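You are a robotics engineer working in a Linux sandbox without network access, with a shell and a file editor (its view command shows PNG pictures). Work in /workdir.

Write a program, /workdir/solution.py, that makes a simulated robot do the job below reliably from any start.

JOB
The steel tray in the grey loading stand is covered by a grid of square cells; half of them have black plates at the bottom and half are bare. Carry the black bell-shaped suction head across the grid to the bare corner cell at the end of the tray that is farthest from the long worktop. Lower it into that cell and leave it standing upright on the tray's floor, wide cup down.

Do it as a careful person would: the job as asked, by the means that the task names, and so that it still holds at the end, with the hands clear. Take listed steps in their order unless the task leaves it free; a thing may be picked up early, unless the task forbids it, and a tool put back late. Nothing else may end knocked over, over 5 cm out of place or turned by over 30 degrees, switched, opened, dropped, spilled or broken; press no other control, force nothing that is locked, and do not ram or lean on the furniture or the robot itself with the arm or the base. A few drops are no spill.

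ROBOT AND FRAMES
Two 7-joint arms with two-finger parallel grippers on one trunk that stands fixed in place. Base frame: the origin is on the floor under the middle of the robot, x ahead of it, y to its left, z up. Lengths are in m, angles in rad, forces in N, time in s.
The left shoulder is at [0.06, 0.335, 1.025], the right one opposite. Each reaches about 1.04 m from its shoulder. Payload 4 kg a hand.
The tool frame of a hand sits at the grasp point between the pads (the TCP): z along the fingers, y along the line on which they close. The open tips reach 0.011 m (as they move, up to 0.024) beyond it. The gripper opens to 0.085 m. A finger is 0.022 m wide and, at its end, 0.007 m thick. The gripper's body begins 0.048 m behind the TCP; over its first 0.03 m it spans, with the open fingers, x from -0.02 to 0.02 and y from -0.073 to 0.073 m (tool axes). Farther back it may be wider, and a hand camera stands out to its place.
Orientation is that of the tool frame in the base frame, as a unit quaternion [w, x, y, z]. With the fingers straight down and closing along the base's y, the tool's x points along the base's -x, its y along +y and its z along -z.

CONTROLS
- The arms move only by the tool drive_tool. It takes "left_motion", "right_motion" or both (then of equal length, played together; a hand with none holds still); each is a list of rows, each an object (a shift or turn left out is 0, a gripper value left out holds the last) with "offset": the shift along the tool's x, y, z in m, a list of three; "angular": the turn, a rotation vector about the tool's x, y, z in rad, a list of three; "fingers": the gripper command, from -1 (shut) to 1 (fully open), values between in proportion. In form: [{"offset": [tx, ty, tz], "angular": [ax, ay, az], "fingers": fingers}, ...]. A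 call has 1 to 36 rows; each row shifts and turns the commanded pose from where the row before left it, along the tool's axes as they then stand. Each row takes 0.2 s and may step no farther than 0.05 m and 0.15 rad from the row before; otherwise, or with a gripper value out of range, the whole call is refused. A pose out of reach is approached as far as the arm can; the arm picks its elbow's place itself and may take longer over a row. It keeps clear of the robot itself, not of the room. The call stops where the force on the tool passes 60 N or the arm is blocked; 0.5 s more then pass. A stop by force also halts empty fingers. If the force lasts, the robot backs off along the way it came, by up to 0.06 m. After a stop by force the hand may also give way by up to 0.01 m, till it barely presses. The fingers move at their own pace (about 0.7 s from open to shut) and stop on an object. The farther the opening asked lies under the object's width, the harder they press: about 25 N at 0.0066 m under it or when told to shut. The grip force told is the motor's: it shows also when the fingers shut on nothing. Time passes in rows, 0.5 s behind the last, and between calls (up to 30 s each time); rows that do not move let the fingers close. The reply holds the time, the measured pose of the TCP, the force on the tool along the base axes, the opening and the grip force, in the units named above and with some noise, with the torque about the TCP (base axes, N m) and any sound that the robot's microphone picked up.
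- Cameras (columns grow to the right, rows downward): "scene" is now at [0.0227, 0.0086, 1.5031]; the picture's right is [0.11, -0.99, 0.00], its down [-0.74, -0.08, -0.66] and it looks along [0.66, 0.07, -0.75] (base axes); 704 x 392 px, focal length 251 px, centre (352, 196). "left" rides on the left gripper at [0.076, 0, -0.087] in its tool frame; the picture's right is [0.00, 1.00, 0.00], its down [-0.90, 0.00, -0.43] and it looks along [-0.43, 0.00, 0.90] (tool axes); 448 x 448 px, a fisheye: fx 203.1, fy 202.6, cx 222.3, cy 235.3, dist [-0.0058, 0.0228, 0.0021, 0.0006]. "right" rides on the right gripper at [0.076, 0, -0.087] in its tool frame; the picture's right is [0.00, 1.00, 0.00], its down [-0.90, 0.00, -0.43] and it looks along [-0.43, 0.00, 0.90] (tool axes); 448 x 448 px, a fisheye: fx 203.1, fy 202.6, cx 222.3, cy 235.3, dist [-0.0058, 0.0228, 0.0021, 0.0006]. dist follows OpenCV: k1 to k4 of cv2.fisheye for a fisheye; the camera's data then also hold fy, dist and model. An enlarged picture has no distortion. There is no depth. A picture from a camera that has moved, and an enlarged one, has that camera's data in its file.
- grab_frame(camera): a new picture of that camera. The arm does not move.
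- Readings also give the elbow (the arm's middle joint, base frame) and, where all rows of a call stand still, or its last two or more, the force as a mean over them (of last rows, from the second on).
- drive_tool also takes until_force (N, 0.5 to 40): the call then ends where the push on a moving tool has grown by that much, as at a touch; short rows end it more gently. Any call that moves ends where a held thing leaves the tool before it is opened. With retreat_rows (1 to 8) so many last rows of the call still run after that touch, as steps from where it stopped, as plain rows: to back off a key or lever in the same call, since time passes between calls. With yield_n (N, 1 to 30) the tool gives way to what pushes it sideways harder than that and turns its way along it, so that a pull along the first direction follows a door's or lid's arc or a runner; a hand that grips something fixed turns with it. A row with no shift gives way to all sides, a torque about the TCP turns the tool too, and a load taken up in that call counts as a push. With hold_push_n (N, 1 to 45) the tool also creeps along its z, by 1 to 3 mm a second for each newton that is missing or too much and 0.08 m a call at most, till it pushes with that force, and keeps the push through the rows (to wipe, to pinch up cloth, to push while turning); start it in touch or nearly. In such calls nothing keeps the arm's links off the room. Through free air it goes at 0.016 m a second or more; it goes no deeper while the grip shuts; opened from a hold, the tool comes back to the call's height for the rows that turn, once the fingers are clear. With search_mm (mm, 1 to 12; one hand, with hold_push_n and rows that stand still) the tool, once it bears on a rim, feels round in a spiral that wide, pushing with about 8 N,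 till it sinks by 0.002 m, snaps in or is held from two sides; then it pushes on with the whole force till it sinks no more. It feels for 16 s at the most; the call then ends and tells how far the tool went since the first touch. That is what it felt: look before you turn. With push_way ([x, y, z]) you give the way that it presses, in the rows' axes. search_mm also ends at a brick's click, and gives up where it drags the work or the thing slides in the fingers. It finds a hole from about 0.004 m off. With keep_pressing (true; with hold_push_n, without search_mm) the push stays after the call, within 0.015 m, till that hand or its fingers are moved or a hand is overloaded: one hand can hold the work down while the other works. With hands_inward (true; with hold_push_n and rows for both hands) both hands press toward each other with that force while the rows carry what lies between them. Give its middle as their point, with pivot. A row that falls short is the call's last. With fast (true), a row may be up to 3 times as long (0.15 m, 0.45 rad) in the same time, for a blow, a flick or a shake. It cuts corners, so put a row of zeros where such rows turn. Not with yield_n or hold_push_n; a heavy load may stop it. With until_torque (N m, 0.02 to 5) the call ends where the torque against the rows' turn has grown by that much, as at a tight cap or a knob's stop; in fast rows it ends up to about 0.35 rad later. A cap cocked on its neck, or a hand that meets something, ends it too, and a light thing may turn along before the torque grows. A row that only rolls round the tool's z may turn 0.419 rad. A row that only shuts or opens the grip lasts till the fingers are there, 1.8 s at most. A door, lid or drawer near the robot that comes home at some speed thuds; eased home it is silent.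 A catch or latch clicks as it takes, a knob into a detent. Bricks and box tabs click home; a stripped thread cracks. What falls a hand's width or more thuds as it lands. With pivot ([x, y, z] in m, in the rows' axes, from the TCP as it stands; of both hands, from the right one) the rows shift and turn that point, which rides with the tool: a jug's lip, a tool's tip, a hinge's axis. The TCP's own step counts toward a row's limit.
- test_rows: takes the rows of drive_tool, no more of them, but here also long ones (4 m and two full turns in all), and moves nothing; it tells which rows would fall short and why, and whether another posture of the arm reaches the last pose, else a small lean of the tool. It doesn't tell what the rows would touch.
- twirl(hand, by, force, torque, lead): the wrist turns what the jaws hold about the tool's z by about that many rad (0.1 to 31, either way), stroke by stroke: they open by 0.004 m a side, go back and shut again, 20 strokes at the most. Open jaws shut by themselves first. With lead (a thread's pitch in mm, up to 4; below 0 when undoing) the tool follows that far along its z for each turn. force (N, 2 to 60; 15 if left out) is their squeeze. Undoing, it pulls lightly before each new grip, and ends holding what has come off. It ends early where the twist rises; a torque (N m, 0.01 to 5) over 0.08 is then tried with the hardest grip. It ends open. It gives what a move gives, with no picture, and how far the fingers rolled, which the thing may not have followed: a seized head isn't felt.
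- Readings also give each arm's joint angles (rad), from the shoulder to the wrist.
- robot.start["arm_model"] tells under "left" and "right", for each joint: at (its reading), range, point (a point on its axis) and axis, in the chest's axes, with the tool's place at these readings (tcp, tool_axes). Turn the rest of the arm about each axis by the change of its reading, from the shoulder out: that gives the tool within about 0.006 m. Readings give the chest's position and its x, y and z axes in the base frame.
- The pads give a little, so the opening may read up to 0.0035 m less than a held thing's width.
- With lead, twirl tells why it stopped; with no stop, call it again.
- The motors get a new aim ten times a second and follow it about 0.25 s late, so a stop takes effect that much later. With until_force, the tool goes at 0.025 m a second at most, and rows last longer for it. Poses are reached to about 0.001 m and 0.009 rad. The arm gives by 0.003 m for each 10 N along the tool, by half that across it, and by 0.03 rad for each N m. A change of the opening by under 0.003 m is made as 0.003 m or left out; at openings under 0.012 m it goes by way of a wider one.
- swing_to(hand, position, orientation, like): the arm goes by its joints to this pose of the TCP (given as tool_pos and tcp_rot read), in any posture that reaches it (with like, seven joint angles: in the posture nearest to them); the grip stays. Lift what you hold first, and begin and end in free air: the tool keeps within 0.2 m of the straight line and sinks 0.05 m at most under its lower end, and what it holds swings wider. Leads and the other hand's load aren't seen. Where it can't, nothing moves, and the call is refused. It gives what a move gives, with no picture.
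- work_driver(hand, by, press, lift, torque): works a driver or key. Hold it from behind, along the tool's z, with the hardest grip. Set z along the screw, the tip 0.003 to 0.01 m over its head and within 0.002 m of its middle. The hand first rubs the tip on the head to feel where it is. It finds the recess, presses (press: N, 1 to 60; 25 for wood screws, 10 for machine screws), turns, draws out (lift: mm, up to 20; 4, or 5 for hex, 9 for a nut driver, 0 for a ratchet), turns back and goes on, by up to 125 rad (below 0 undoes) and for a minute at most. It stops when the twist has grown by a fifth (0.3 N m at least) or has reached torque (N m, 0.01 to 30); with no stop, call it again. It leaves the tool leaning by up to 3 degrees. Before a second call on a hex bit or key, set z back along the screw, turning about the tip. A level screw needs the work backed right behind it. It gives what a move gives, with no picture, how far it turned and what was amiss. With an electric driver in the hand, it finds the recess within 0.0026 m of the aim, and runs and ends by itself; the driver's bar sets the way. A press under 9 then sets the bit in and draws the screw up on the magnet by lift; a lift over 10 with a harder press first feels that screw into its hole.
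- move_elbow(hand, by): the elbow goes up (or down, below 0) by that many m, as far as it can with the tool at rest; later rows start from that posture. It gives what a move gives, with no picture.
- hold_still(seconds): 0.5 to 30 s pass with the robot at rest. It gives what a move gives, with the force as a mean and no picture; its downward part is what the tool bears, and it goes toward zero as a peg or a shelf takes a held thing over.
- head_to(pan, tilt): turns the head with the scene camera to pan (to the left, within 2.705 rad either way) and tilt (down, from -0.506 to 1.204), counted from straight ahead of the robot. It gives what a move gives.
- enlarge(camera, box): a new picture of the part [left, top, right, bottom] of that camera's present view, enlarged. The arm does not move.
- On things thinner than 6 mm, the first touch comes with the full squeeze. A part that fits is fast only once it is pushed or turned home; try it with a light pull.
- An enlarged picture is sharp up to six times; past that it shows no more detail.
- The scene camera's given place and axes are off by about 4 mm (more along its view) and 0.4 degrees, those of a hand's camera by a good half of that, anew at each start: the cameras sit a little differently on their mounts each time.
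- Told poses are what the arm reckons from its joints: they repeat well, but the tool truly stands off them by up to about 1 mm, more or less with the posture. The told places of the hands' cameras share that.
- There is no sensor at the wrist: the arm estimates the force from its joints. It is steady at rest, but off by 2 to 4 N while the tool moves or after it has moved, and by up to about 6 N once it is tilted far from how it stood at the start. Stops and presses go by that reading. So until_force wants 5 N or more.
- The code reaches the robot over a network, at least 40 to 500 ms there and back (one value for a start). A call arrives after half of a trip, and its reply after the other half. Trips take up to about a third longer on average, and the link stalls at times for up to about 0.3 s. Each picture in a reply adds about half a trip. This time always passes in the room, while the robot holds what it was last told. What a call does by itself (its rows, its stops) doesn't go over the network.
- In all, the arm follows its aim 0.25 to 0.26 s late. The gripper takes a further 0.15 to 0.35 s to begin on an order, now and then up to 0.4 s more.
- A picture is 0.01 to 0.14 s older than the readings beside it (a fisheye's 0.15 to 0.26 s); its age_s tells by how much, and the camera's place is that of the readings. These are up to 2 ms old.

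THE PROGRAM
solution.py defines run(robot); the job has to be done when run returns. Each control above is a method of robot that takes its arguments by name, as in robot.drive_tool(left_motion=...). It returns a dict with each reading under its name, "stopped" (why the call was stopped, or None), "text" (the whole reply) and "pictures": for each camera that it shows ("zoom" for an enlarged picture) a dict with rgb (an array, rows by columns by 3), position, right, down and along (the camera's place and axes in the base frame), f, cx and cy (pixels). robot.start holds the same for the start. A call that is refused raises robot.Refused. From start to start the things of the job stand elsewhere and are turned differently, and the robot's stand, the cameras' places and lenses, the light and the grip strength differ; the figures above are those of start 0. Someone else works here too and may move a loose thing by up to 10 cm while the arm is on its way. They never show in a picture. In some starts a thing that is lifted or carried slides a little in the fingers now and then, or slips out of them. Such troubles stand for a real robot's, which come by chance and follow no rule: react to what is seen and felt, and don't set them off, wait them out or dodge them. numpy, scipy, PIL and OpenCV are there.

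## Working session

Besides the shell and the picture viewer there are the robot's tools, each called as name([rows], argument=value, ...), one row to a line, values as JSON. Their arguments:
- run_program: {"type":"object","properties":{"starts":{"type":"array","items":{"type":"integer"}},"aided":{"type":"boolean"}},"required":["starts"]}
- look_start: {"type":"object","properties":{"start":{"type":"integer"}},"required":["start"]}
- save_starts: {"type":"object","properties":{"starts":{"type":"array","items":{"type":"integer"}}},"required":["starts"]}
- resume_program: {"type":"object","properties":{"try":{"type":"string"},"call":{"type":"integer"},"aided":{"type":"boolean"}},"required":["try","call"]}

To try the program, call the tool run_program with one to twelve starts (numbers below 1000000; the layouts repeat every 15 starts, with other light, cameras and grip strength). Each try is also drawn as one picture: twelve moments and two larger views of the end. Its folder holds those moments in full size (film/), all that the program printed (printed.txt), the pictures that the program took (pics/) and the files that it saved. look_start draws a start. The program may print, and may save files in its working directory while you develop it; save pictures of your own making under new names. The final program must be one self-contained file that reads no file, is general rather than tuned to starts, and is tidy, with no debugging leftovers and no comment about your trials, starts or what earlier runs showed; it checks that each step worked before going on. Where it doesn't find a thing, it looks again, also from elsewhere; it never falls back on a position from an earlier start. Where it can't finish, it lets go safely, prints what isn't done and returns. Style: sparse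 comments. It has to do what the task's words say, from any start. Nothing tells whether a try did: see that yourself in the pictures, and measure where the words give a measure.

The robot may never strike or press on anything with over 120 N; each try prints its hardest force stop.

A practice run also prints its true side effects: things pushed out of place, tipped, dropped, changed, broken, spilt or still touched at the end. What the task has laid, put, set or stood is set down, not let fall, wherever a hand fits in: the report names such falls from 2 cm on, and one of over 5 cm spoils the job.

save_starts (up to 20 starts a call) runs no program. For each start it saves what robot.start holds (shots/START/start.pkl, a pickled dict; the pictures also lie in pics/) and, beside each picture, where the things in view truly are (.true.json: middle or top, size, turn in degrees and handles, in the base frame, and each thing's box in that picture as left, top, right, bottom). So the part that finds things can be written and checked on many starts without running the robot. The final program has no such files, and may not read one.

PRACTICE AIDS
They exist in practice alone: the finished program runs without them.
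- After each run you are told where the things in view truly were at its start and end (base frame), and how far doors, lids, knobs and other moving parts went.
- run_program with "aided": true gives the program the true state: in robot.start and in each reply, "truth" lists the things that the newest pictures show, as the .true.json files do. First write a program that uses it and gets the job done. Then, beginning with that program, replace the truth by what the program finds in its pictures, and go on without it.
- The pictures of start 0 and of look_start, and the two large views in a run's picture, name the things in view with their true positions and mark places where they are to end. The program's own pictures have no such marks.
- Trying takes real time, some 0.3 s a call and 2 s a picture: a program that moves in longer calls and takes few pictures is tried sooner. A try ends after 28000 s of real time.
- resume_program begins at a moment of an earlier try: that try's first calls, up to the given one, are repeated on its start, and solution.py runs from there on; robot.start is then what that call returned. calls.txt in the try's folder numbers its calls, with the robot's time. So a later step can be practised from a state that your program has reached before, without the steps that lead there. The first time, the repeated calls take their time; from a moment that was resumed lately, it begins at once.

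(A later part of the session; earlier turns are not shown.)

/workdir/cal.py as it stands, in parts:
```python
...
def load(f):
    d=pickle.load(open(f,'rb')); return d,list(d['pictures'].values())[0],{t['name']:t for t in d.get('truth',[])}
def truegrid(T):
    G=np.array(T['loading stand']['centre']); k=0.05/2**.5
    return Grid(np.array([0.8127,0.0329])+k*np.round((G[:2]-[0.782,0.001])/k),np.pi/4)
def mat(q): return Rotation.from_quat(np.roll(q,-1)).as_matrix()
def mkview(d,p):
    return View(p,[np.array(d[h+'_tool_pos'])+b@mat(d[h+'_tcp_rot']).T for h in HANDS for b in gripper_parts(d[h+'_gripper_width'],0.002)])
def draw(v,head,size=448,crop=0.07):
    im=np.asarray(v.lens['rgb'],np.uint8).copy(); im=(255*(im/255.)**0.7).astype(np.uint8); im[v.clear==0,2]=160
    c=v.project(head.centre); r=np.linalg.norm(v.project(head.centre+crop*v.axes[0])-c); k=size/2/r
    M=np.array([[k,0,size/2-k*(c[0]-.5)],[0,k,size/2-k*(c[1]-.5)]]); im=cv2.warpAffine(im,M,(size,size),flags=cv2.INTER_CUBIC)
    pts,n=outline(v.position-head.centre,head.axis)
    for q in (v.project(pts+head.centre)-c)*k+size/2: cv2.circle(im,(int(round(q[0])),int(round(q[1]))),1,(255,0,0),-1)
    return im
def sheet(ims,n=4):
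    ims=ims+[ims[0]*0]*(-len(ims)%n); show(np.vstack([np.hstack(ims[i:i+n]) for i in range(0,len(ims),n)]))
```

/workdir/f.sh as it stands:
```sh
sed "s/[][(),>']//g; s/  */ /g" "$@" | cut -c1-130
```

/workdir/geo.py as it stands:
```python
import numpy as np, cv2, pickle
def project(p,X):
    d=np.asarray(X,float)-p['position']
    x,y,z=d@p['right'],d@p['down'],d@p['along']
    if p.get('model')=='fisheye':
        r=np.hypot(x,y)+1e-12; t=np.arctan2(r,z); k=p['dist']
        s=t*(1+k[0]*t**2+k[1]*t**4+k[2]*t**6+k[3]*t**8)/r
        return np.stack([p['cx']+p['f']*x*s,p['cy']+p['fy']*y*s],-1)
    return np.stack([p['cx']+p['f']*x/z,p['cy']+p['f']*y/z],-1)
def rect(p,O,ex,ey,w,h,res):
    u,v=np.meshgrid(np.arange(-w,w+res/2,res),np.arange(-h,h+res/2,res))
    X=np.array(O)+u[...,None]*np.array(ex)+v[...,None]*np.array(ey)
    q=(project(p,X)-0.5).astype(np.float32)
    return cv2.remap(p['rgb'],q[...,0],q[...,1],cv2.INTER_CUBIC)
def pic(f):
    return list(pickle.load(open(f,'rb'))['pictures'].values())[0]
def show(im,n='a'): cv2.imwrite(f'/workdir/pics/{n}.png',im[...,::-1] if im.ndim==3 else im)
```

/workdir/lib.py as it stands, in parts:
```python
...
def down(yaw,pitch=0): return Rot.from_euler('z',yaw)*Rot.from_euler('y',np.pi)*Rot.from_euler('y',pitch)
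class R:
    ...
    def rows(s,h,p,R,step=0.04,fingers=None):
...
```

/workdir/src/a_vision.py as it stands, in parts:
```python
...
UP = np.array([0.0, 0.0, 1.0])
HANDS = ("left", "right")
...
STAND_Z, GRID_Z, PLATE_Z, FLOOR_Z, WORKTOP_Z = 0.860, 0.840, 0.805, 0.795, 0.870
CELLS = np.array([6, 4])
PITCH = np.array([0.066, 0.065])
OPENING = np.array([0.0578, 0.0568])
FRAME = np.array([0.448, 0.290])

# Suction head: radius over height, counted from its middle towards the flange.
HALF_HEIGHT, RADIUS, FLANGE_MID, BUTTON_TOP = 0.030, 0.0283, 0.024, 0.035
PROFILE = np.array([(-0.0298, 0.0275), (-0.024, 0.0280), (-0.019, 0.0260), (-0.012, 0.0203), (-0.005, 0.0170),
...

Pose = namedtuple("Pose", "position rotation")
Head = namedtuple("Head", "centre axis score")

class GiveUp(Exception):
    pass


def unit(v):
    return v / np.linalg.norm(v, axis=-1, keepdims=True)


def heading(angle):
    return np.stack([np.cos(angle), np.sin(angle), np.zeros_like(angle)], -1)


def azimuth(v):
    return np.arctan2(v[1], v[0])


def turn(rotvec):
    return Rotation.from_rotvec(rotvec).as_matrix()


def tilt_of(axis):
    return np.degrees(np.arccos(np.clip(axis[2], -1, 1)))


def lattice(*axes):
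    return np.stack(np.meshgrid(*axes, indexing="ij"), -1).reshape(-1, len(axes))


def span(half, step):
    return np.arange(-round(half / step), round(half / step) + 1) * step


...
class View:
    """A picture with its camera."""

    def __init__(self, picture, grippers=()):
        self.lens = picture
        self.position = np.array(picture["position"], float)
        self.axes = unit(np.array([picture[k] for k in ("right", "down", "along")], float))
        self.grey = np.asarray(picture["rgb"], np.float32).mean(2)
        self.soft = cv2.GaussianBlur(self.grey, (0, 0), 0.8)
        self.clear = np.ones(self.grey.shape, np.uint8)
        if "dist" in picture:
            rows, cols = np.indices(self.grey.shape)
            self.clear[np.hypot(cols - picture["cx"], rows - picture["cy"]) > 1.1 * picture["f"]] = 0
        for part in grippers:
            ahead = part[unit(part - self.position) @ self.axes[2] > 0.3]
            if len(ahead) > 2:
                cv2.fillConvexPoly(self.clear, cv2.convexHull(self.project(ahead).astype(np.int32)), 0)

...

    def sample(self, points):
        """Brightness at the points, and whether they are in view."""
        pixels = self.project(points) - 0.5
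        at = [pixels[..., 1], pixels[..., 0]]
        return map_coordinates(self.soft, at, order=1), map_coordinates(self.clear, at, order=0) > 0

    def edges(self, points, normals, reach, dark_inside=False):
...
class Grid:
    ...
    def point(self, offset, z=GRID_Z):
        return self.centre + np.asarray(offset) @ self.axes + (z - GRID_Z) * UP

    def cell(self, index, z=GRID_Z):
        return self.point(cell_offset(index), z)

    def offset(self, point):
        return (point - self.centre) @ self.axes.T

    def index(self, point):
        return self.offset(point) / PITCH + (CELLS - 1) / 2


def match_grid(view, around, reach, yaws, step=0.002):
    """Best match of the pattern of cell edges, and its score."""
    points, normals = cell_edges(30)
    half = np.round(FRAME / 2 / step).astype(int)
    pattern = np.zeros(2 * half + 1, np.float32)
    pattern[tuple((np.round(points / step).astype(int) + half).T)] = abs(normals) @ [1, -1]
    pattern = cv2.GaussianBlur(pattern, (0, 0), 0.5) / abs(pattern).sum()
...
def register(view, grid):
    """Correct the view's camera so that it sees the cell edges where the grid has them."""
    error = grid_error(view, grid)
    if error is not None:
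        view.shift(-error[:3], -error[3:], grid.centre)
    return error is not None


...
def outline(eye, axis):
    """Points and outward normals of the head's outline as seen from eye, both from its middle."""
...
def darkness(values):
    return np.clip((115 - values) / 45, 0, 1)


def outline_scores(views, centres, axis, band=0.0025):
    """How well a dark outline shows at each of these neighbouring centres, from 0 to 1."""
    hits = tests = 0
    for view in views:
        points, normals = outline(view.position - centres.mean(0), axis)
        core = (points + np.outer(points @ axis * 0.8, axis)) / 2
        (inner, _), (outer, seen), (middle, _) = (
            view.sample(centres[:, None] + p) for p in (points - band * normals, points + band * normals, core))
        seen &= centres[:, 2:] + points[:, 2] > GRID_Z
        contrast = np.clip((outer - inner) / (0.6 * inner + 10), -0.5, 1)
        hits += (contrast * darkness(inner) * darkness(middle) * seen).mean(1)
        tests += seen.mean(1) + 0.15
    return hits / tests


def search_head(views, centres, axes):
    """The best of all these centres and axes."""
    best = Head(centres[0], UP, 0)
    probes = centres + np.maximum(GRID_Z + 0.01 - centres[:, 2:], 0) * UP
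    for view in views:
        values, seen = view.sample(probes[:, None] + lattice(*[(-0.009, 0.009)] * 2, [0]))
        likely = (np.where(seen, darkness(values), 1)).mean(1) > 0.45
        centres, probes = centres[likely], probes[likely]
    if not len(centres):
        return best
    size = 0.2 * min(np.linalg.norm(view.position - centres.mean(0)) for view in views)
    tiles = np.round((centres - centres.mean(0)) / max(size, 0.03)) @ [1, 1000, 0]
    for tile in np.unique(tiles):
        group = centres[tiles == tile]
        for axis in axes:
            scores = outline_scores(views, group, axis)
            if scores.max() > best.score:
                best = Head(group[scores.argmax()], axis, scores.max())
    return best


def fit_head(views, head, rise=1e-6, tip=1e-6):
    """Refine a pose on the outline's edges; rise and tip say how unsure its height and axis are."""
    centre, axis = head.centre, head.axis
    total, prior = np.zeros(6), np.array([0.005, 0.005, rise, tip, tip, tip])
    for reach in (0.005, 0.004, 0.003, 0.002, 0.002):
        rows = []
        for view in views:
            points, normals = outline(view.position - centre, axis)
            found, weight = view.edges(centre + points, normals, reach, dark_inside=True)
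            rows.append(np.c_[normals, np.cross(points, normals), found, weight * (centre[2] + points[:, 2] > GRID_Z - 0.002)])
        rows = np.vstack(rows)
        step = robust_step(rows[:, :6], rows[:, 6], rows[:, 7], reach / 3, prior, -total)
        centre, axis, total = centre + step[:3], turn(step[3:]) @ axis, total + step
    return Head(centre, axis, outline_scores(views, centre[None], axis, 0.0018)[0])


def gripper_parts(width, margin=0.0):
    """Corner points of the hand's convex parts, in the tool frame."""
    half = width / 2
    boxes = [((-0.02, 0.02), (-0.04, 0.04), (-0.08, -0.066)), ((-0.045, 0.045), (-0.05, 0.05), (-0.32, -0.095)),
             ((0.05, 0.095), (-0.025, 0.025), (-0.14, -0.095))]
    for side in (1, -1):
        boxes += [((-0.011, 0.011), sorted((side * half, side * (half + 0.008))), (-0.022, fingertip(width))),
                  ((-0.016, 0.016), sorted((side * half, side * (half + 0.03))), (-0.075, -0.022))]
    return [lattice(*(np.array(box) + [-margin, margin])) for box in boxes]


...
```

View /workdir/pics/a.png

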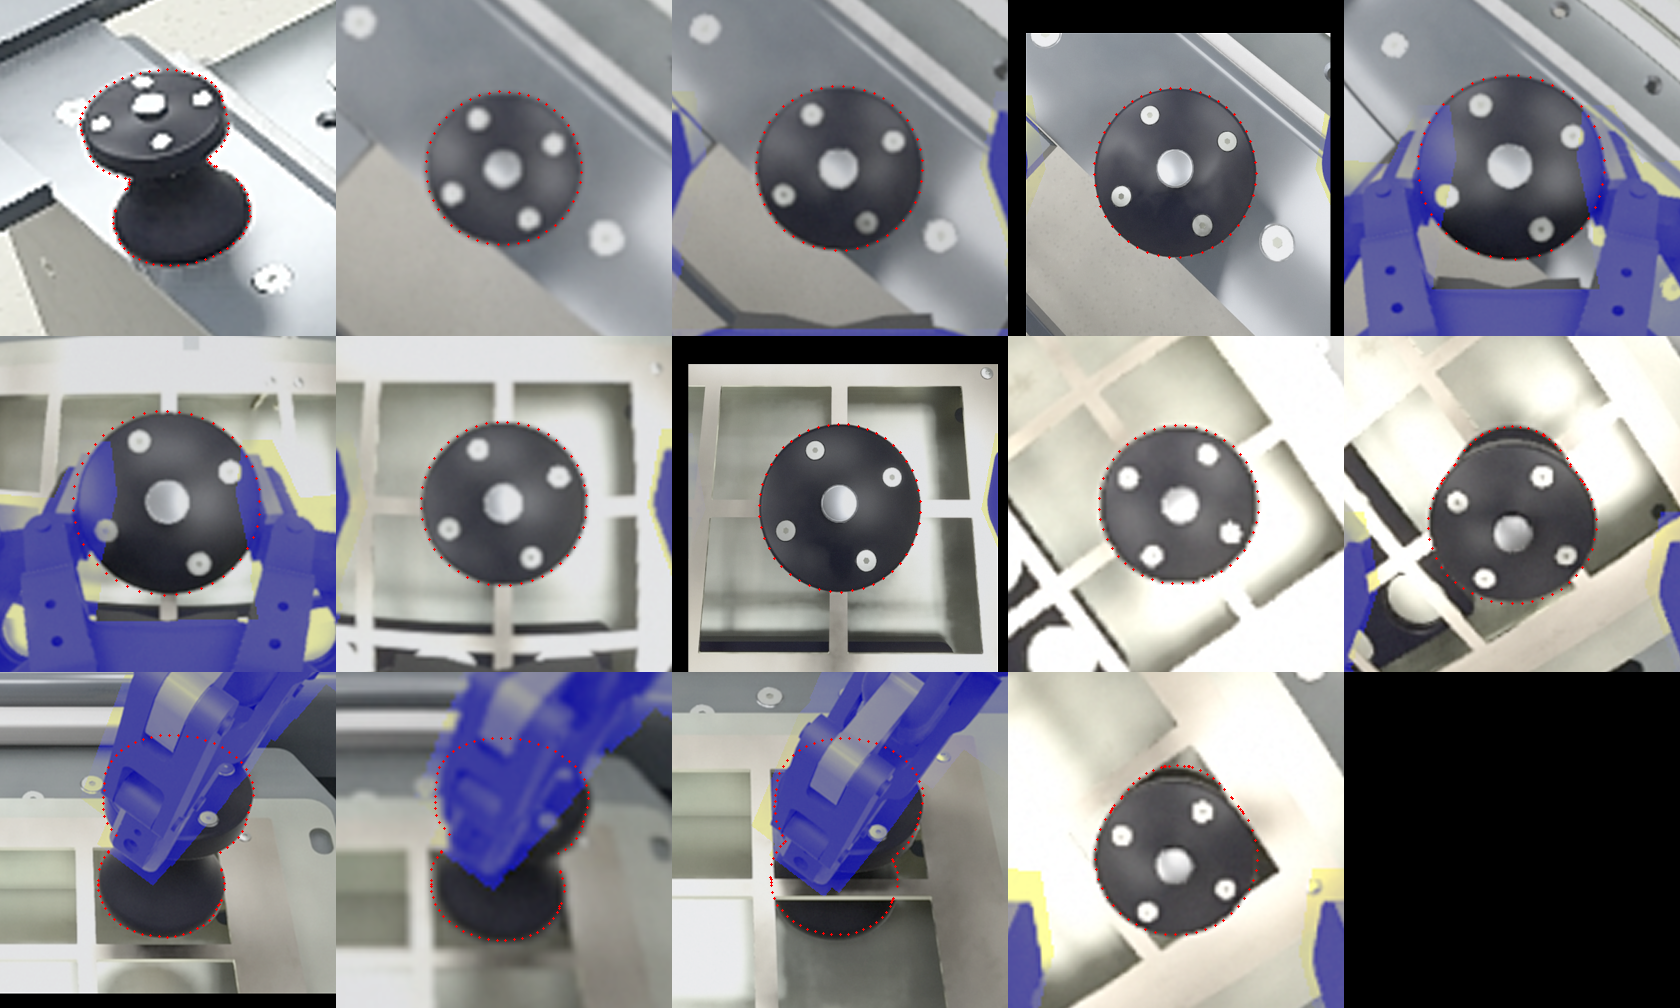

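```bash
cd /workdir && cat > t.py <<'E'
from cal import *
ims=[]
for st,n,off in [(28,'a1_w',0),(28,'s1_w',0),(28,'c2_w',0),(28,'l6',0),(10,'scz',0),(10,'scz',np.array([-.286,.272,0])),(7,'scz',0),(7,'l6',0),(10,'a1_w',0),(7,'r1_w',0)]:
    d,p,T=load('runs/010_start%d/%s.pkl'%(st,n)); H=np.array(T['suction head']['centre'])+off; v=mkview(d,p); register(v,truegrid(T))
    h=fit_head([v],Head(H,UP,0)); ims.append(draw(v,h,336))
    pts,nn=outline(v.position-h.centre,UP); print(st,n,np.percentile(v.grey,[1,5,50,95]),np.percentile(v.sample(h.centre+pts-0.0025*nn)[0],[10,50,90]),np.percentile(v.sample(h.centre+pts+0.0025*nn)[0],[10,50,90]))
sheet(ims,5)
E
python t.py | sh f.sh
```

```text
28 a1_w 0. 0. 173.33 255. 64.94 86.24 117.68 123.3 164.47 210.32
28 s1_w 0. 0. 131.67 254.67 58.06 71.36 82.13 190.43 226.47 254.42
28 c2_w 0. 0. 121. 254.67 24.98 55.08 76.76 50.78 171.64 253.7 
28 l6 20. 36.67 126.33 254.33 23.99 48.09 206.86 35.47 97.69 235.99
10 scz 19.67 39. 177. 253.22 34.26 73.29 130.27 140.62 229.48 251.52
10 scz 19.67 39. 177. 253.22 0. 0. 48.33 0. 0. 134.11
7 scz 18.67 36. 165. 249.33 28.09 65.62 104.36 103.6 242.57 252.88
7 l6 13.33 23.33 125.67 252.67 28.74 47.15 162.86 46.42 92.48 168.77
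10 a1_w 0. 0. 152.67 254. 47.13 66.84 93.56 119.78 139.14 249.61
7 r1_w 0. 0. 95.67 248.67 56.74 71.43 91.89 153.63 190.27 249.26
```

View /workdir/pics/a.png

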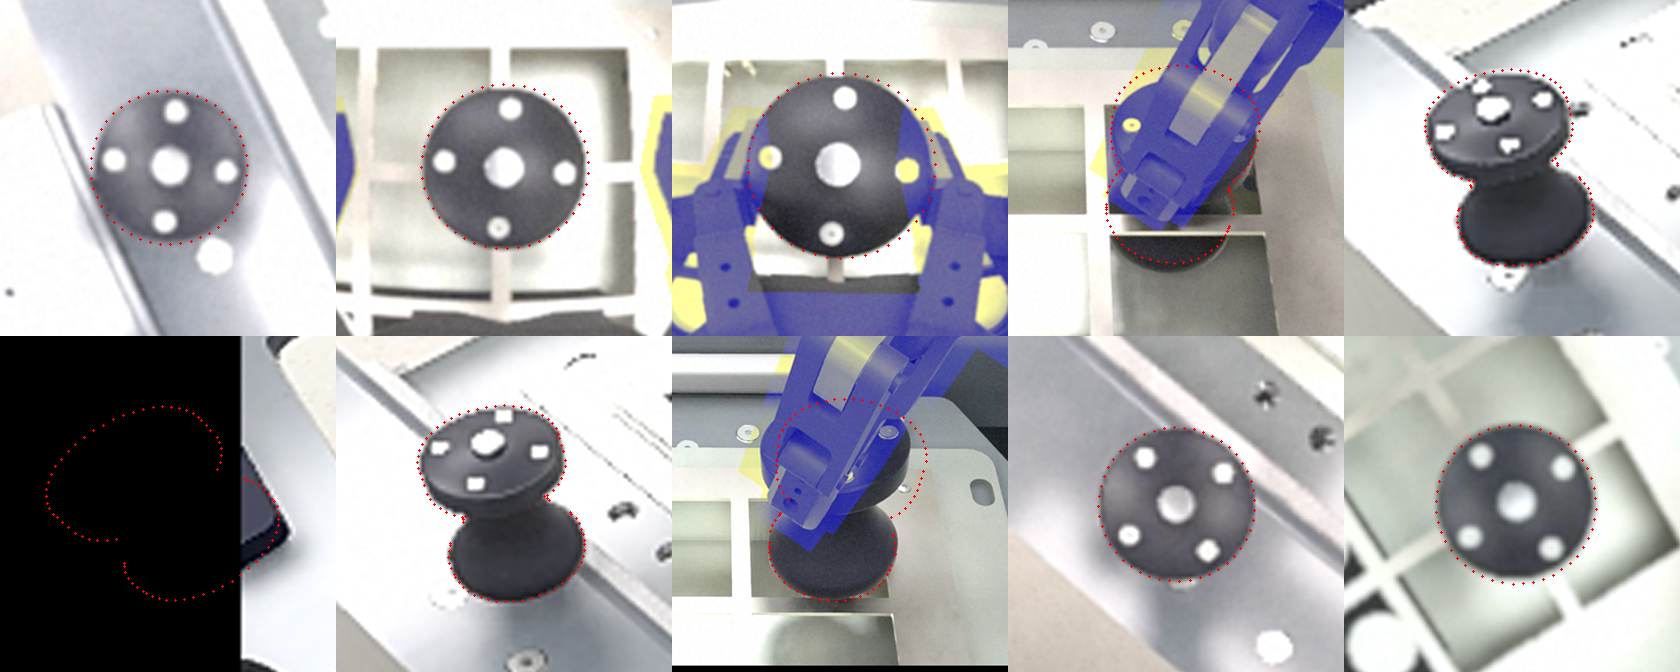

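```bash
cd /workdir && python - <<'E'
s=open('src/a_vision.py').read()
s=s.replace("np.clip((115 - values) / 45, 0, 1)","np.clip((175 - values) / 80, 0, 1)")
s=s.replace("tests += seen.mean(1) + 0.15","tests += np.maximum(seen.mean(1), 0.5) + 0.1")
s=s.replace("(0.6 * inner + 10), -0.5, 1)","(0.5 * inner + 15), -0.5, 1)")
s=s.replace("""        contrast = np.clip((outer - inner) / (0.5 * inner + 15), -0.5, 1)
        hits += (contrast * darkness(inner) * darkness(middle) * seen).mean(1)
""","""        contrast = np.clip((outer - inner) / (0.5 * inner + 15), -0.5, 1)
        hits += (contrast * darkness(np.maximum(inner, middle)) * seen).mean(1)
""")
s=s.replace("""            rows.append(np.c_[normals, np.cross(points, normals), found, weight * (centre[2] + points[:, 2] > GRID_Z - 0.002)])
""","""            bloom = 0.45 * np.linalg.norm(view.position - centre) / view.lens["f"]
            above_grid = centre[2] + points[:, 2] > GRID_Z - 0.002
            rows.append(np.c_[normals, np.cross(points, normals), found + bloom, weight * above_grid])
""")
s=s.replace("seen &= centres[:, 2:] + points[:, 2] > GRID_Z\n","seen &= centres[:, 2:] + points[:, 2] > GRID_Z - 0.002\n")
s=s.replace("((-0.016, 0.016), sorted((side * half, side * (half + 0.03))), (-0.075, -0.022))","((-0.016, 0.016), sorted((side * (half + 0.004), side * (half + 0.03))), (-0.075, -0.022))")
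s=s.replace("((-0.02, 0.02), (-0.04, 0.04), (-0.08, -0.066))","((-0.02, 0.02), (-0.04, 0.04), (-0.1, -0.062))")
open('src/a_vision.py','w').write(s)
s=open('cal.py').read().replace("[0.8127,0.0329]","[0.8134,0.0322]"); open('cal.py','w').write(s)
E
cat > t.py <<'E'
from cal import *
import time
for st in (1,10,28,7):
  for n in ['scz','a1_w','a2_w','c2_w','s1_w','s1','r1_w','r4_w','r4','l4','l5']:
    d,p,T=load('runs/010_start%d/%s.pkl'%(st,n)); H=np.array(T['suction head']['centre']); v=mkview(d,p)
    if n=='scz': g=truegrid(T)
    r=0.5 if n=='scz' else 0.15
    C=H+[0.001,0.002,0]+lattice(span(r,0.003),span(r,0.003),[0]);t=time.time()
    h=search_head([v],C,[UP]); s0=h.score; t=time.time()-t
    s1=search_head([v],C[np.linalg.norm(C-H,axis=1)>0.03],[UP]).score
    register(v,g); h=fit_head([v],Head(H,UP,0)); h5=fit_head([v],h,0.003,0.1)
    print(st,n,'%.1fs %.2f false %.2f fit %.2f'%(t,s0,s1,h.score),'reg',((h.centre-H)@g.axes.T*1e3).round(1),'5d',((h5.centre-H)*1e3).round(1),'%.1f'%tilt_of(h5.axis), ((h.centre-g.cell((0,0)))@g.axes.T*1e3).round(1) if n[1] in '45' else '')
E
python t.py | sh f.sh; python -c "
import pickle;d=pickle.load(open('shots/0/start.pkl','rb'));print(d['arm_model']['left']['range'],d['arm_model']['right']['range'], d['arm_model']['left'].keys(), d['arm_model']['left']['point'])"
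```

```text
1 scz 1.9s 0.83 false 0.45 fit 0.83 reg 0.6 -1.3 5d 1.8 -0.4 -0.3 2.0 
1 a1_w 0.2s 0.76 false 0.27 fit 0.80 reg 2. -2.3 5d 3.2 -0.2 2.4 0.4 
1 a2_w 0.3s 0.81 false 0.34 fit 0.83 reg 1.4 -2.3 5d 2.8 -0.6 1.2 0.5 
1 c2_w 0.3s 0.85 false 0.37 fit 0.85 reg -0. -2.6 5d 1.8 -1.9 -0.9 0.4 
1 s1_w 0.3s 0.91 false 0.25 fit 0.91 reg 0.2 -2.3 5d 1.8 -1.5 -0.4 0.2 
1 s1 0.3s 0.91 false 0.32 fit 0.91 reg -0.1 -2.2 5d 1.5 -1.6 0.6 0.0 
1 r1_w 0.1s 0.90 false 0.35 fit 0.91 reg 0.6 -2.8 5d 2.3 -1.7 -0.9 0.5 
1 r4_w 0.3s 0.77 false 0.36 fit 0.82 reg 0.4 -1.7 5d 1.6 -1.1 -0.1 1.4 -0. 0.3
1 r4 0.3s 0.85 false 0.43 fit 0.85 reg -2.5 1.9 5d -2.2 -0.8 2.9 1.1 -2.9 3.9
1 l4 0.3s 0.83 false 0.37 fit 0.80 reg -0.1 -1.6 5d 1. -0.8 0.3 0.8 -0.5 0.4
1 l5 0.2s 0.80 false 0.34 fit 0.78 reg 0.2 -1.7 5d 0.9 -0.4 0.5 2.9 -0.2 0.2
10 scz 1.2s 0.79 false 0.42 fit 0.74 reg -0.4 -2.1 5d 4.2 -0.4 -2.7 1.8 
10 a1_w 0.2s 0.80 false 0.37 fit 0.86 reg 0.5 -1.4 5d 1.3 -0.7 1.7 0.3 
10 a2_w 0.2s 0.85 false 0.35 fit 0.87 reg 0.4 -1.9 5d 1.5 -0.9 0. 0.5 
10 c2_w 0.3s 0.85 false 0.36 fit 0.85 reg 0.3 -2. 5d 1.7 -1.1 -0.3 0.1 
10 s1_w 0.2s 0.91 false 0.31 fit 0.91 reg -0.2 -1.7 5d 1.2 -1.5 0.9 0.3 
10 s1 0.3s 0.91 false 0.35 fit 0.91 reg -0.3 -1.7 5d 0.9 -1.4 0.6 0.0 
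10 r1_w 0.1s 0.78 false 0.41 fit 0.91 reg 0.2 -2.2 5d 1.7 -1.6 -0. 0.4 
10 r4_w 0.3s 0.79 false 0.45 fit 0.83 reg -0.2 -0.8 5d 0.8 -0.7 1.3 0.6 -1.3 1.4
10 r4 0.3s 0.82 false 0.43 fit 0.83 reg 2.1 -2.1 5d 3.2 -0. 2. 0.2 1. 0.1
10 l4 0.2s 0.85 false 0.37 fit 0.79 reg -0.3 -1.9 5d 0.2 0.3 2.3 1.7 -1.4 0.3
10 l5 0.3s 0.81 false 0.37 fit 0.72 reg 0.2 -2.7 5d 1.1 0.1 2.5 1.5 -1.6 0.2
28 scz 1.6s 0.84 false 0.49 fit 0.85 reg -0.9 -1.7 5d 2.6 -1.2 -2.4 0.2 
28 a1_w 0.2s 0.72 false 0.22 fit 0.71 reg -0.2 -3.2 5d 2.2 -2.4 -1.3 0.2 
28 a2_w 0.2s 0.81 false 0.36 fit 0.78 reg 0.5 -2.8 5d 2.4 -1.5 -1.2 0.6 
28 c2_w 0.3s 0.77 false 0.30 fit 0.85 reg 0.2 -2.9 5d 2.4 -1.6 -1.4 0.5 
28 s1_w 0.2s 0.67 false 0.29 fit 0.91 reg 0.1 -2.3 5d 1.8 -1.3 -2. 0.4 
28 s1 0.2s 0.88 false 0.38 fit 0.91 reg -0.1 -2.1 5d 1.4 -1.5 -1.5 0.3 
28 r1_w 0.1s 0.85 false 0.35 fit 0.91 reg 0.1 -2.5 5d 2.6 -1.6 -2. 1.7 
28 r4_w 0.3s 0.82 false 0.49 fit 0.85 reg 0.7 -2.2 5d 1.8 -1.2 -1. 0.4 -0.2 -0.7
28 r4 0.3s 0.85 false 0.45 fit 0.85 reg -0.1 0.8 5d -0.9 0.5 -1.5 0.3 -0.9 2.3
28 l4 0.2s 0.82 false 0.39 fit 0.82 reg 0.7 -2.5 5d 2.8 -2. -1.5 1.7 -0.2 -1. 
28 l5 0.2s 0.81 false 0.38 fit 0.79 reg 0.9 -2.2 5d 3. -2.3 -2. 1.1 -0.7 -1.4
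7 scz 1.6s 0.75 false 0.48 fit 0.77 reg 0.5 -2. 5d 3.3 -0.5 -1.5 2.2 
7 a1_w 0.2s 0.77 false 0.31 fit 0.80 reg -0.5 -1.7 5d 1.1 -1.5 2.6 0.3 
7 a2_w 0.2s 0.80 false 0.38 fit 0.86 reg -0.3 -2. 5d 1.4 -1.5 1.2 0.5 
7 c2_w 0.2s 0.84 false 0.33 fit 0.84 reg 0.8 -2.2 5d 2. -1.1 0.2 0.2 
7 s1_w 0.2s 0.91 false 0.29 fit 0.91 reg 0.3 -1.7 5d 1.6 -1.1 -0.3 0.5 
7 s1 0.3s 0.91 false 0.35 fit 0.91 reg -0.5 -1.8 5d 0.9 -1.6 1.2 0.1 
7 r1_w 0.1s 0.86 false 0.38 fit 0.91 reg 0.1 -2.2 5d 2.1 -1.5 -3.3 0.7 
7 r4_w 0.3s 0.84 false 0.40 fit 0.87 reg 0.8 -2.3 5d 1.7 -1.1 -0.9 0.7 -1. -0.8
7 r4 0.3s 0.88 false 0.45 fit 0.87 reg -1.2 -0.5 5d -0.7 -1.2 -2.7 0.3 -3. 0.9
7 l4 0.2s 0.84 false 0.38 fit 0.81 reg 0.2 -1.9 5d 0.3 1.1 3.2 0.9 -1.6 -0.5
7 l5 0.2s 0.56 false 0.37 fit 0.52 reg -2.5 -1.3 5d -0.1 0.7 3.5 6.6 -6.4 2.3
[[-3.05433, 3.05433], [-2.19911, 2.19911], [-3.05433, 3.05433], [0.03491, 2.53073], [-3.05433, 3.05433], [-2.04204, 2.04204], [-3.05433, 3.05433]] [[-3.05433, 3.05433], [-2.19911, 2.19911], [-3.05433, 3.05433], [0.03491, 2.53073], [-3.05433, 3.05433], [-2.04204, 2.04204], [-3.05433, 3.05433]] dict_keys(['at', 'range', 'point', 'axis', 'slides', 'tcp', 'tool_axes']) [[0.06, 0.33, -0.1284], [0.0599, 0.3354, 0.0], [0.1091, 0.3427, 0.2045], [0.1553, 0.3381, 0.4098], [0.3329, 0.2292, 0.4177], [0.4247, 0.1765, 0.4212], [0.4247, 0.1762, 0.2538]]
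```

```bash
cd /workdir && cat > t2.py <<'E'
from cal import *
import geo
d,p,T=load('runs/010_start10/scz.pkl'); v=View(p); g=truegrid(T); register(v,g)
p=dict(p,position=v.position,right=v.axes[0],down=v.axes[1],along=v.axes[2])
im=geo.rect(p,g.point([0,0],0.86),-g.axes[1],-g.axes[0],0.45,0.5,0.001).copy()
for k in range(0,1001,50):
    cv2.line(im,(0,k),(10,k),(255,0,0)); cv2.putText(im,str(500-k),(12,k+4),0,0.4,(255,0,0)); cv2.line(im,(k,0),(k,10),(255,0,0)); cv2.putText(im,str(450-k),(k-10,22),0,0.4,(255,0,0))
show(im)
E
python t2.py
```

```text
(no output)
```

View /workdir/pics/a.png

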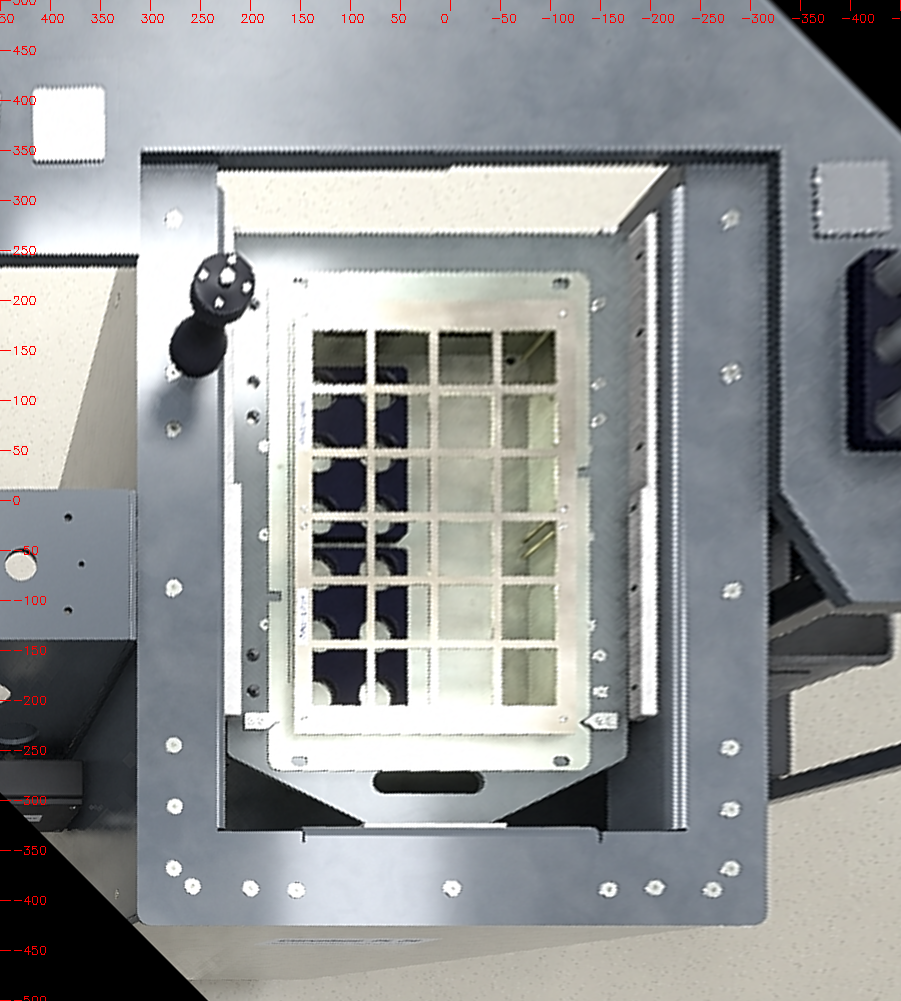

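```bash
cd /workdir && sed -i 's/\[0.8134,0.0322\]/[0.8120,0.0336]/' cal.py && python - <<'E'
s=open('src/a_vision.py').read()
s=s.replace('''FRAME = np.array([0.448, 0.290])
''','''FRAME = np.array([0.448, 0.290])
WELL = np.array([0.64, 0.39])
RIM_MIDDLE = 0.272
''')
s=s.replace('''class GiveUp(Exception):
    pass
''','''class GiveUp(Exception):
    """The job cannot be finished."""


class Mishap(Exception):
    """A step went wrong: let go, look again and go on from there."""
''')
s=s.replace('''def tilt_of(axis):''','''def turn_between(a, b):
    pivot = np.cross(a, b) + [1e-12, 0, 0]
    return turn(unit(pivot) * np.arctan2(np.linalg.norm(pivot), a @ b))


def directions(count):
    """Unit vectors spread evenly over the sphere, from the top down."""
    z = np.linspace(1, -1, count)[:, None]
    return heading(np.arange(count) * 2.39996) * np.sqrt(1 - z ** 2) + z * UP


def tilt_of(axis):''')
s=s.replace('''        self.grey = np.asarray(picture["rgb"], np.float32).mean(2)
        self.soft = cv2.GaussianBlur(self.grey, (0, 0), 0.8)
''','''        self.rgb = np.asarray(picture["rgb"], np.float32)
        self.grey = cv2.GaussianBlur(self.rgb.mean(2), (0, 0), 0.8)
''')
s=s.replace('''def __init__(self, picture, grippers=()):''','''def __init__(self, picture, robot_parts=()):''').replace("for part in grippers:","for part in robot_parts:")
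s=s.replace('''    def sample(self, points):
        """Brightness at the points, and whether they are in view."""
''','''    def sample(self, points, layer=None):
        """Brightness (or another layer) at the points, and whether they are in view."""
''').replace('''        return map_coordinates(self.soft, at, order=1), map_coordinates(self.clear, at, order=0) > 0
''','''        values = map_coordinates(self.grey if layer is None else layer, at, order=1)
        return values, map_coordinates(self.clear, at, order=0) > 0
''')
s=s.replace('''        return self.offset(point) / PITCH + (CELLS - 1) / 2
''','''        return self.offset(point) / PITCH + (CELLS - 1) / 2

    def crossing(self, point):
        """Index of the crossing of two bars that is nearest to the point."""
        return np.clip(np.floor(self.index(point)), 0, CELLS - 2) + 0.5

    def ground(self, points):
        return np.where((abs(self.offset(points)) < WELL / 2).all(-1), GRID_Z, STAND_Z)
''')
a=s.index('def search_head'); b=s.index('def fit_head')
s=s[:a]+'''def rank_heads(views, centres, axes, band):
    """For each axis the best of these centres, best first."""
    best = [Head(centres[0], axis, 0) for axis in axes]
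    for view in views:
        probes = centres + np.maximum(GRID_Z + 0.012 - centres[:, 2:], 0) * UP
        values, seen = view.sample(probes[:, None] + 0.013 * heading(np.arange(6.0)))
        centres = centres[np.where(seen, darkness(values), 1).mean(1) > 0.6]
    if len(centres):
        size = max(0.04, 0.25 * min(np.linalg.norm(view.position - centres.mean(0)) for view in views))
        tiles = np.round((centres - centres.mean(0)) / size) @ [1, 1e2, 1e4]
        for tile in np.unique(tiles):
            group = centres[tiles == tile]
            for i, axis in enumerate(axes):
                scores = outline_scores(views, group, axis, band, stride=2)
                if scores.max() > best[i].score:
                    best[i] = Head(group[scores.argmax()], axis, scores.max())
    return sorted(best, key=lambda head: -head.score)


'''+s[b:]
s=s.replace("def outline_scores(views, centres, axis, band=0.0025):","def outline_scores(views, centres, axis, band, stride=1):")
s=s.replace("points, normals = outline(view.position - centres.mean(0), axis)","points, normals = (part[::stride] for part in outline(view.position - centres.mean(0), axis))")
s=s.replace('''def gripper_parts(''','''def find_standing(views, grid, around, reach):
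    """The head, supposing that it stands on the stand, on the bars or in a cell."""
    spots = around * [1, 1, 0] + lattice(span(reach, 0.003), span(reach, 0.003), [HALF_HEIGHT])
    index = grid.index(spots)
    in_cell = spots[(abs(index - np.clip(np.round(index), 0, CELLS - 1)) < 0.2).all(1)]
    centres = [spots + grid.ground(spots)[:, None] * UP, in_cell + PLATE_Z * UP, in_cell + FLOOR_Z * UP]
    return fit_head(views, rank_heads(views, np.vstack(centres), [UP], 0.0025)[0])


def find_any_pose(views, centres):
    rough = rank_heads(views, centres, directions(20)[:10], 0.006)[0]
    nearby = rough.centre + lattice(*[span(0.01, 0.005)] * 3)
    likely = rank_heads(views, nearby, directions(120), 0.004)[:6]
    return max((fit_head(views, head, 0.005, 0.3) for head in likely), key=lambda head: head.score)


def find_grid(view, around):
    grid, _ = match_grid(view, around, 0.24, np.radians(np.arange(0, 180, 2)), step=0.003)
    return match_grid(view, grid.centre, 0.01, grid.yaw + np.radians(span(2, 0.25)))


def goal_index(view, grid):
    """The corner cell on the bare side, at the end away from the worktop; None if that doesn't show."""
    def median(along, across, z, layer=None):
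        values, seen = view.sample(grid.point(lattice(along, across), z), layer)
        return np.median(values[seen]) if seen.mean() > 0.25 else np.nan

    floors = [median(span(0.15, 0.005), side * np.arange(0.01, 0.09, 0.005), PLATE_Z) for side in (-1, 1)]
    # The worktop has the stand's grey; beyond the free end one sees the floor.
    tint = (view.rgb[..., 2] - view.rgb[..., 0]) / (view.grey + 10)
    stand = median(span(0.25, 0.01), [-RIM_MIDDLE, RIM_MIDDLE], STAND_Z, tint)
    ends = [abs(median(end * np.arange(0.47, 0.65, 0.01), span(0.12, 0.01), WORKTOP_Z, tint) - stand)
            for end in (-1, 1)]
    if np.ptp(floors) > 25 and np.ptp(ends) > 0.04:
        return np.array([np.argmax(ends), np.argmax(floors)]) * (CELLS - 1)
    return None


def gripper_parts(''')
open('src/a_vision.py','w').write(s)
E
cat > src/b_arm.py <<'E'


def lean(bearing, tilt):
    """Tool axes with the fingers pointing down and, by tilt, towards bearing; the camera rides on top."""
    ahead = heading(bearing)
    x, z = np.cos(tilt) * ahead + np.sin(tilt) * UP, np.sin(tilt) * ahead - np.cos(tilt) * UP
    return np.c_[x, np.cross(z, x), z]


class Arm:
    def __init__(self, robot, readings, name):
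        self.robot, self.readings, self.name = robot, readings, name
        self.model = {key: np.array(value) for key, value in readings["arm_model"][name].items()}
        self.chest = np.array(readings["chest position"])
        self.shoulder = self.forward(self.model["at"])[1][1]
        self.aim = self.pose

    def read(self, key):
        return np.array(self.readings[f"{self.name}_{key}"], float)

    @property
    def pose(self):
        return Pose(self.read("tool_pos"), Rotation.from_quat(np.roll(self.read("tcp_rot"), -1)).as_matrix())

    @property
    def width(self):
        return float(self.read("gripper_width"))

    def bearing(self, point):
        return azimuth(point - self.shoulder)

    def parts(self):
        """Corner points of the convex parts of hand and arm."""
        position, rotation = self.pose
        cube = lattice(*[(-0.045, 0.045)] * 3)
        joints = self.shoulder, self.read("elbow"), position - WRIST * rotation[:, 2]
        links = [np.vstack([a + cube, (a + b) / 2 + cube, b + cube]) for a, b in zip(joints, joints[1:])]
        return links + [position + part @ rotation.T for part in gripper_parts(self.width, 0.002)]

    def forward(self, joints):
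        rotation, shift, points, axes = np.eye(3), self.chest, [], []
        steps = turn(self.model["axis"] * (joints - self.model["at"])[:, None])
        for point, axis, step in zip(self.model["point"], self.model["axis"], steps):
            points.append(shift + rotation @ point)
            axes.append(rotation @ axis)
            shift, rotation = shift + rotation @ (point - step @ point), rotation @ step
        tool = Pose(shift + rotation @ self.model["tcp"], rotation @ self.model["tool_axes"].T)
        return tool, np.array(points), np.array(axes)

    def posture(self, pose, joints=EASY_POSTURE):
        """Joint angles near these that reach the pose with room to spare, or None."""
        if not 0.3 < np.linalg.norm(pose.position - WRIST * pose.rotation[:, 2] - self.shoulder) < STRETCH:
            return None
        low, high = self.model["range"].T
        for _ in range(40):
            tool, points, axes = self.forward(joints)
            miss = np.r_[3 * (pose.position - tool.position),
                         Rotation.from_matrix(pose.rotation @ tool.rotation.T).as_rotvec()]
            if np.linalg.norm(miss) < 0.003:
                return joints if points[3, 2] > STAND_Z + 0.2 and joints[5] > 0.25 else None
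            jacobian = np.c_[3 * np.cross(axes, tool.position - points), axes].T
            step = jacobian.T @ np.linalg.solve(jacobian @ jacobian.T + 0.003 * np.eye(6), miss)
            joints = np.clip(joints + step / max(1, abs(step).max() / 0.3), low + 0.12, high - 0.12)
        return None

    def drive(self, rows, **options):
        self.readings.update(self.robot.drive_tool(**{f"{self.name}_motion": rows}, **options))
        return self.readings["stopped"]

    def grip(self, width):
        if self.drive([{"fingers": finger_command(width)}]):
            self.aim = self.pose

    def move(self, position, rotation=None, step=0.02, width=None, **options):
        """Go there in a straight line; gives why the move was stopped, if it was."""
        start, axes = self.aim
        rotation = axes if rotation is None else rotation
        way, spin = position - start, Rotation.from_matrix(axes.T @ rotation).as_rotvec()
        count = min(36, 1 + int(max(np.linalg.norm(way) / step, np.linalg.norm(spin) / 0.12) - 1e-6))
        rows = [{"offset": (way @ axes @ turn(spin * i / count) / count).tolist(), "angular": (spin / count).tolist()}
                for i in range(count)]
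        if width is not None:
            rows[0]["fingers"] = finger_command(width)
        stopped = self.drive(rows, **options)
        strayed = np.linalg.norm(self.pose.position - position) > 0.012
        self.aim = self.pose if stopped or strayed else Pose(position, rotation)
        return stopped or ("the arm fell short" if strayed else None)

    def go(self, position, rotation=None, **options):
        stopped = self.move(position, rotation, **options)
        if stopped:
            raise Mishap(stopped)

    def feel(self, rise, step=0.003):
        """Go up or down in small steps; gives whether something held the tool back."""
        start = self.aim.position
        for height in np.linspace(0, rise, 1 + int(np.ceil(abs(rise) / step)))[1:]:
            self.go(start + height * UP, step=step)
            if (self.aim.position - self.pose.position)[2] * np.sign(rise) > 0.0018:
                return True
        return False

    def swing(self, pose):
        """Go to a pose with an empty hand, by way of free air."""
        if self.aim.position[2] < TRAVEL_Z - 0.01:
            self.move(self.aim.position * [1, 1, 0] + TRAVEL_Z * UP - 0.06 * heading(self.bearing(self.aim.position)))
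        rise = max(0, TRAVEL_Z - pose.position[2])
        above = pose._replace(position=pose.position + rise * (UP - heading(self.bearing(pose.position))))
        joints = self.posture(above)
        try:
            self.readings.update(self.robot.swing_to(
                hand=self.name, position=above.position.tolist(),
                orientation=np.roll(Rotation.from_matrix(pose.rotation).as_quat(), 1).tolist(),
                like=(EASY_POSTURE if joints is None else joints).tolist()))
        except self.robot.Refused as refusal:
            raise Mishap(str(refusal)) from refusal
        if self.readings["stopped"] or np.linalg.norm(self.pose.position - above.position) > 0.012:
            self.aim = self.pose
            raise Mishap(self.readings["stopped"] or "the arm fell short")
        self.aim = above
        if rise:
            self.go(pose.position)

    def watching_pose(self, point, distance=0.2, height=0.16):
        bearing = self.bearing(point)
        return Pose(point * [1, 1, 0] - distance * heading(bearing) + (GRID_Z + height) * UP, lean(bearing, 0.96))

    def rest(self):
        side = np.sign(self.shoulder[1])
        pose = Pose(np.array([0.46, 0.47 * side, 1.17]), lean(-0.7 * side, 0.6))
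        if np.linalg.norm(self.aim.position - pose.position) > 0.02:
            self.swing(pose)


def finger_command(width):
    return float(np.clip(2 * width / OPEN - 1, -1, 1))
E
python - <<'E'
s=open('/workdir/src/a_vision.py').read()
s=s.replace('''Pose = namedtuple(''','''# Robot.
OPEN, WRIST, STRETCH = 0.085, 0.31, 0.722
EASY_POSTURE = np.array([0.0, 0.8, -0.3, 1.0, 0.0, 0.8, 0.0])
TRAVEL_Z, CARRY_GAP = 1.02, 0.012

Pose = namedtuple(''')
open('/workdir/src/a_vision.py','w').write(s)
E
cat > t.py <<'E'
from cal import *
import time
exec(open('src/b_arm.py').read())
d=pickle.load(open('shots/0/start.pkl','rb'))
arms={h:Arm(None,d,h) for h in HANDS}
for h,a in arms.items():
    side=np.sign(a.shoulder[1]); print(a.shoulder)
    for x,y,z,b,t in[(0.46,0.47,1.17,-.7,.6),(0.5,0.5,1.17,-.7,.5),(0.45,0.55,1.17,-.6,.4)]:
        t0=time.time();print(h,a.posture(Pose(np.array([x,y*side,z]),lean(b*side,t))),time.time()-t0)
    for G in ([0.764,-0.224,0.84],[0.693,-0.118,.84],[0.764,-0.118,0.84],[0.9,0.15,0.84],[0.55,0.15,0.84]):
        G=np.array(G); print(h,G,a.posture(a.watching_pose(G)),[t for t in range(6,70,6) if a.posture(Pose(G+0.07*UP,lean(a.bearing(G),np.radians(t)))) is not None])
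for st in (1,10,28,7,3):
    d,p,T=load('runs/010_start%d/scz.pkl'%st); v=mkview(d,p); t0=time.time(); g,s=find_grid(v,np.array([0.78,0,0.84])); print(st,s,(g.centre-truegrid(T).centre)*1e3,np.degrees(g.yaw),time.time()-t0)
    h=find_standing([v],g,g.centre,0.45); print(h,T['suction head']['centre'],time.time()-t0)
    d,p,T=load('runs/010_start%d/sc.pkl'%st); print(goal_index(mkview(d,p),g))
E
python t.py
```

```text
[0.06 0.34 1.02]
left [-1.33  0.18 -0.7   1.48 -0.48  1.4   1.4 ] 0.0026547908782958984
left [-1.12  0.32 -0.65  1.27 -0.28  1.44  1.23] 0.0014777183532714844
left [-1.15  0.27 -0.51  1.27 -0.25  1.52  1.26] 0.0014946460723876953
left [ 0.76 -0.22  0.84] None [42, 48]
left [ 0.69 -0.12  0.84] None [18, 24, 30, 36, 42]
left [ 0.76 -0.12  0.84] None [30, 36, 42]
left [0.9  0.15 0.84] None [30, 36, 42, 48]
left [0.55 0.15 0.84] None [6, 12, 18, 24]
[ 0.06 -0.34  1.02]
right [-1.33  0.18 -0.7   1.48 -0.48  1.4   1.4 ] 0.0017027854919433594
right [-1.12  0.32 -0.65  1.27 -0.28  1.44  1.23] 0.0013995170593261719
right [-1.15  0.27 -0.51  1.27 -0.25  1.52  1.26] 0.0014111995697021484
right [ 0.76 -0.22  0.84] None [6, 12, 18, 24, 30, 36]
right [ 0.69 -0.12  0.84] None [6, 12, 18, 24, 30]
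right [ 0.76 -0.12  0.84] None [12, 18, 24, 30, 36]
right [0.9  0.15 0.84] None [54]
right [0.55 0.15 0.84] None [6, 12, 18, 24, 30, 36]
1 0.8209694 [2.76 1.17 0.  ] 45.0 1.2705187797546387
Head(centre=array([0.75, 0.3 , 0.89]), axis=array([0., 0., 1.]), score=np.float64(0.8317104794762351)) [0.742, 0.293, 0.89] 1.9659626483917236
[0 0]
10 0.81980747 [ 1.12 -4.57  0.  ] 45.0 0.8904359340667725
Head(centre=array([0.71, 0.28, 0.89]), axis=array([ 0., -0.,  1.]), score=np.float64(0.738350207155401)) [0.703, 0.284, 0.89] 1.2900550365447998
[0 0]
28 0.8212919 [-1.79 -4.42  0.  ] 45.0 1.0700185298919678
Head(centre=array([0.58, 0.2 , 0.89]), axis=array([-0.,  0.,  1.]), score=np.float64(0.8478122407739812)) [0.585, 0.202, 0.89] 1.8075289726257324
[0 0]
7 0.82142496 [-10.79   0.57   0.  ] 44.74999999999999 0.9937283992767334
Head(centre=array([0.69, 0.26, 0.89]), axis=array([ 0., -0.,  1.]), score=np.float64(0.76388342814012)) [0.694, 0.261, 0.89] 1.5156168937683105
[0 0]
3 0.8428959 [-3.12  1.08  0.  ] 44.74999999999999 0.8938498497009277
Head(centre=array([0.52, 0.16, 0.89]), axis=array([ 0., -0.,  1.]), score=np.float64(0.8623368631709705)) [0.518, 0.16, 0.89] 1.5151777267456055
[0 0]
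```

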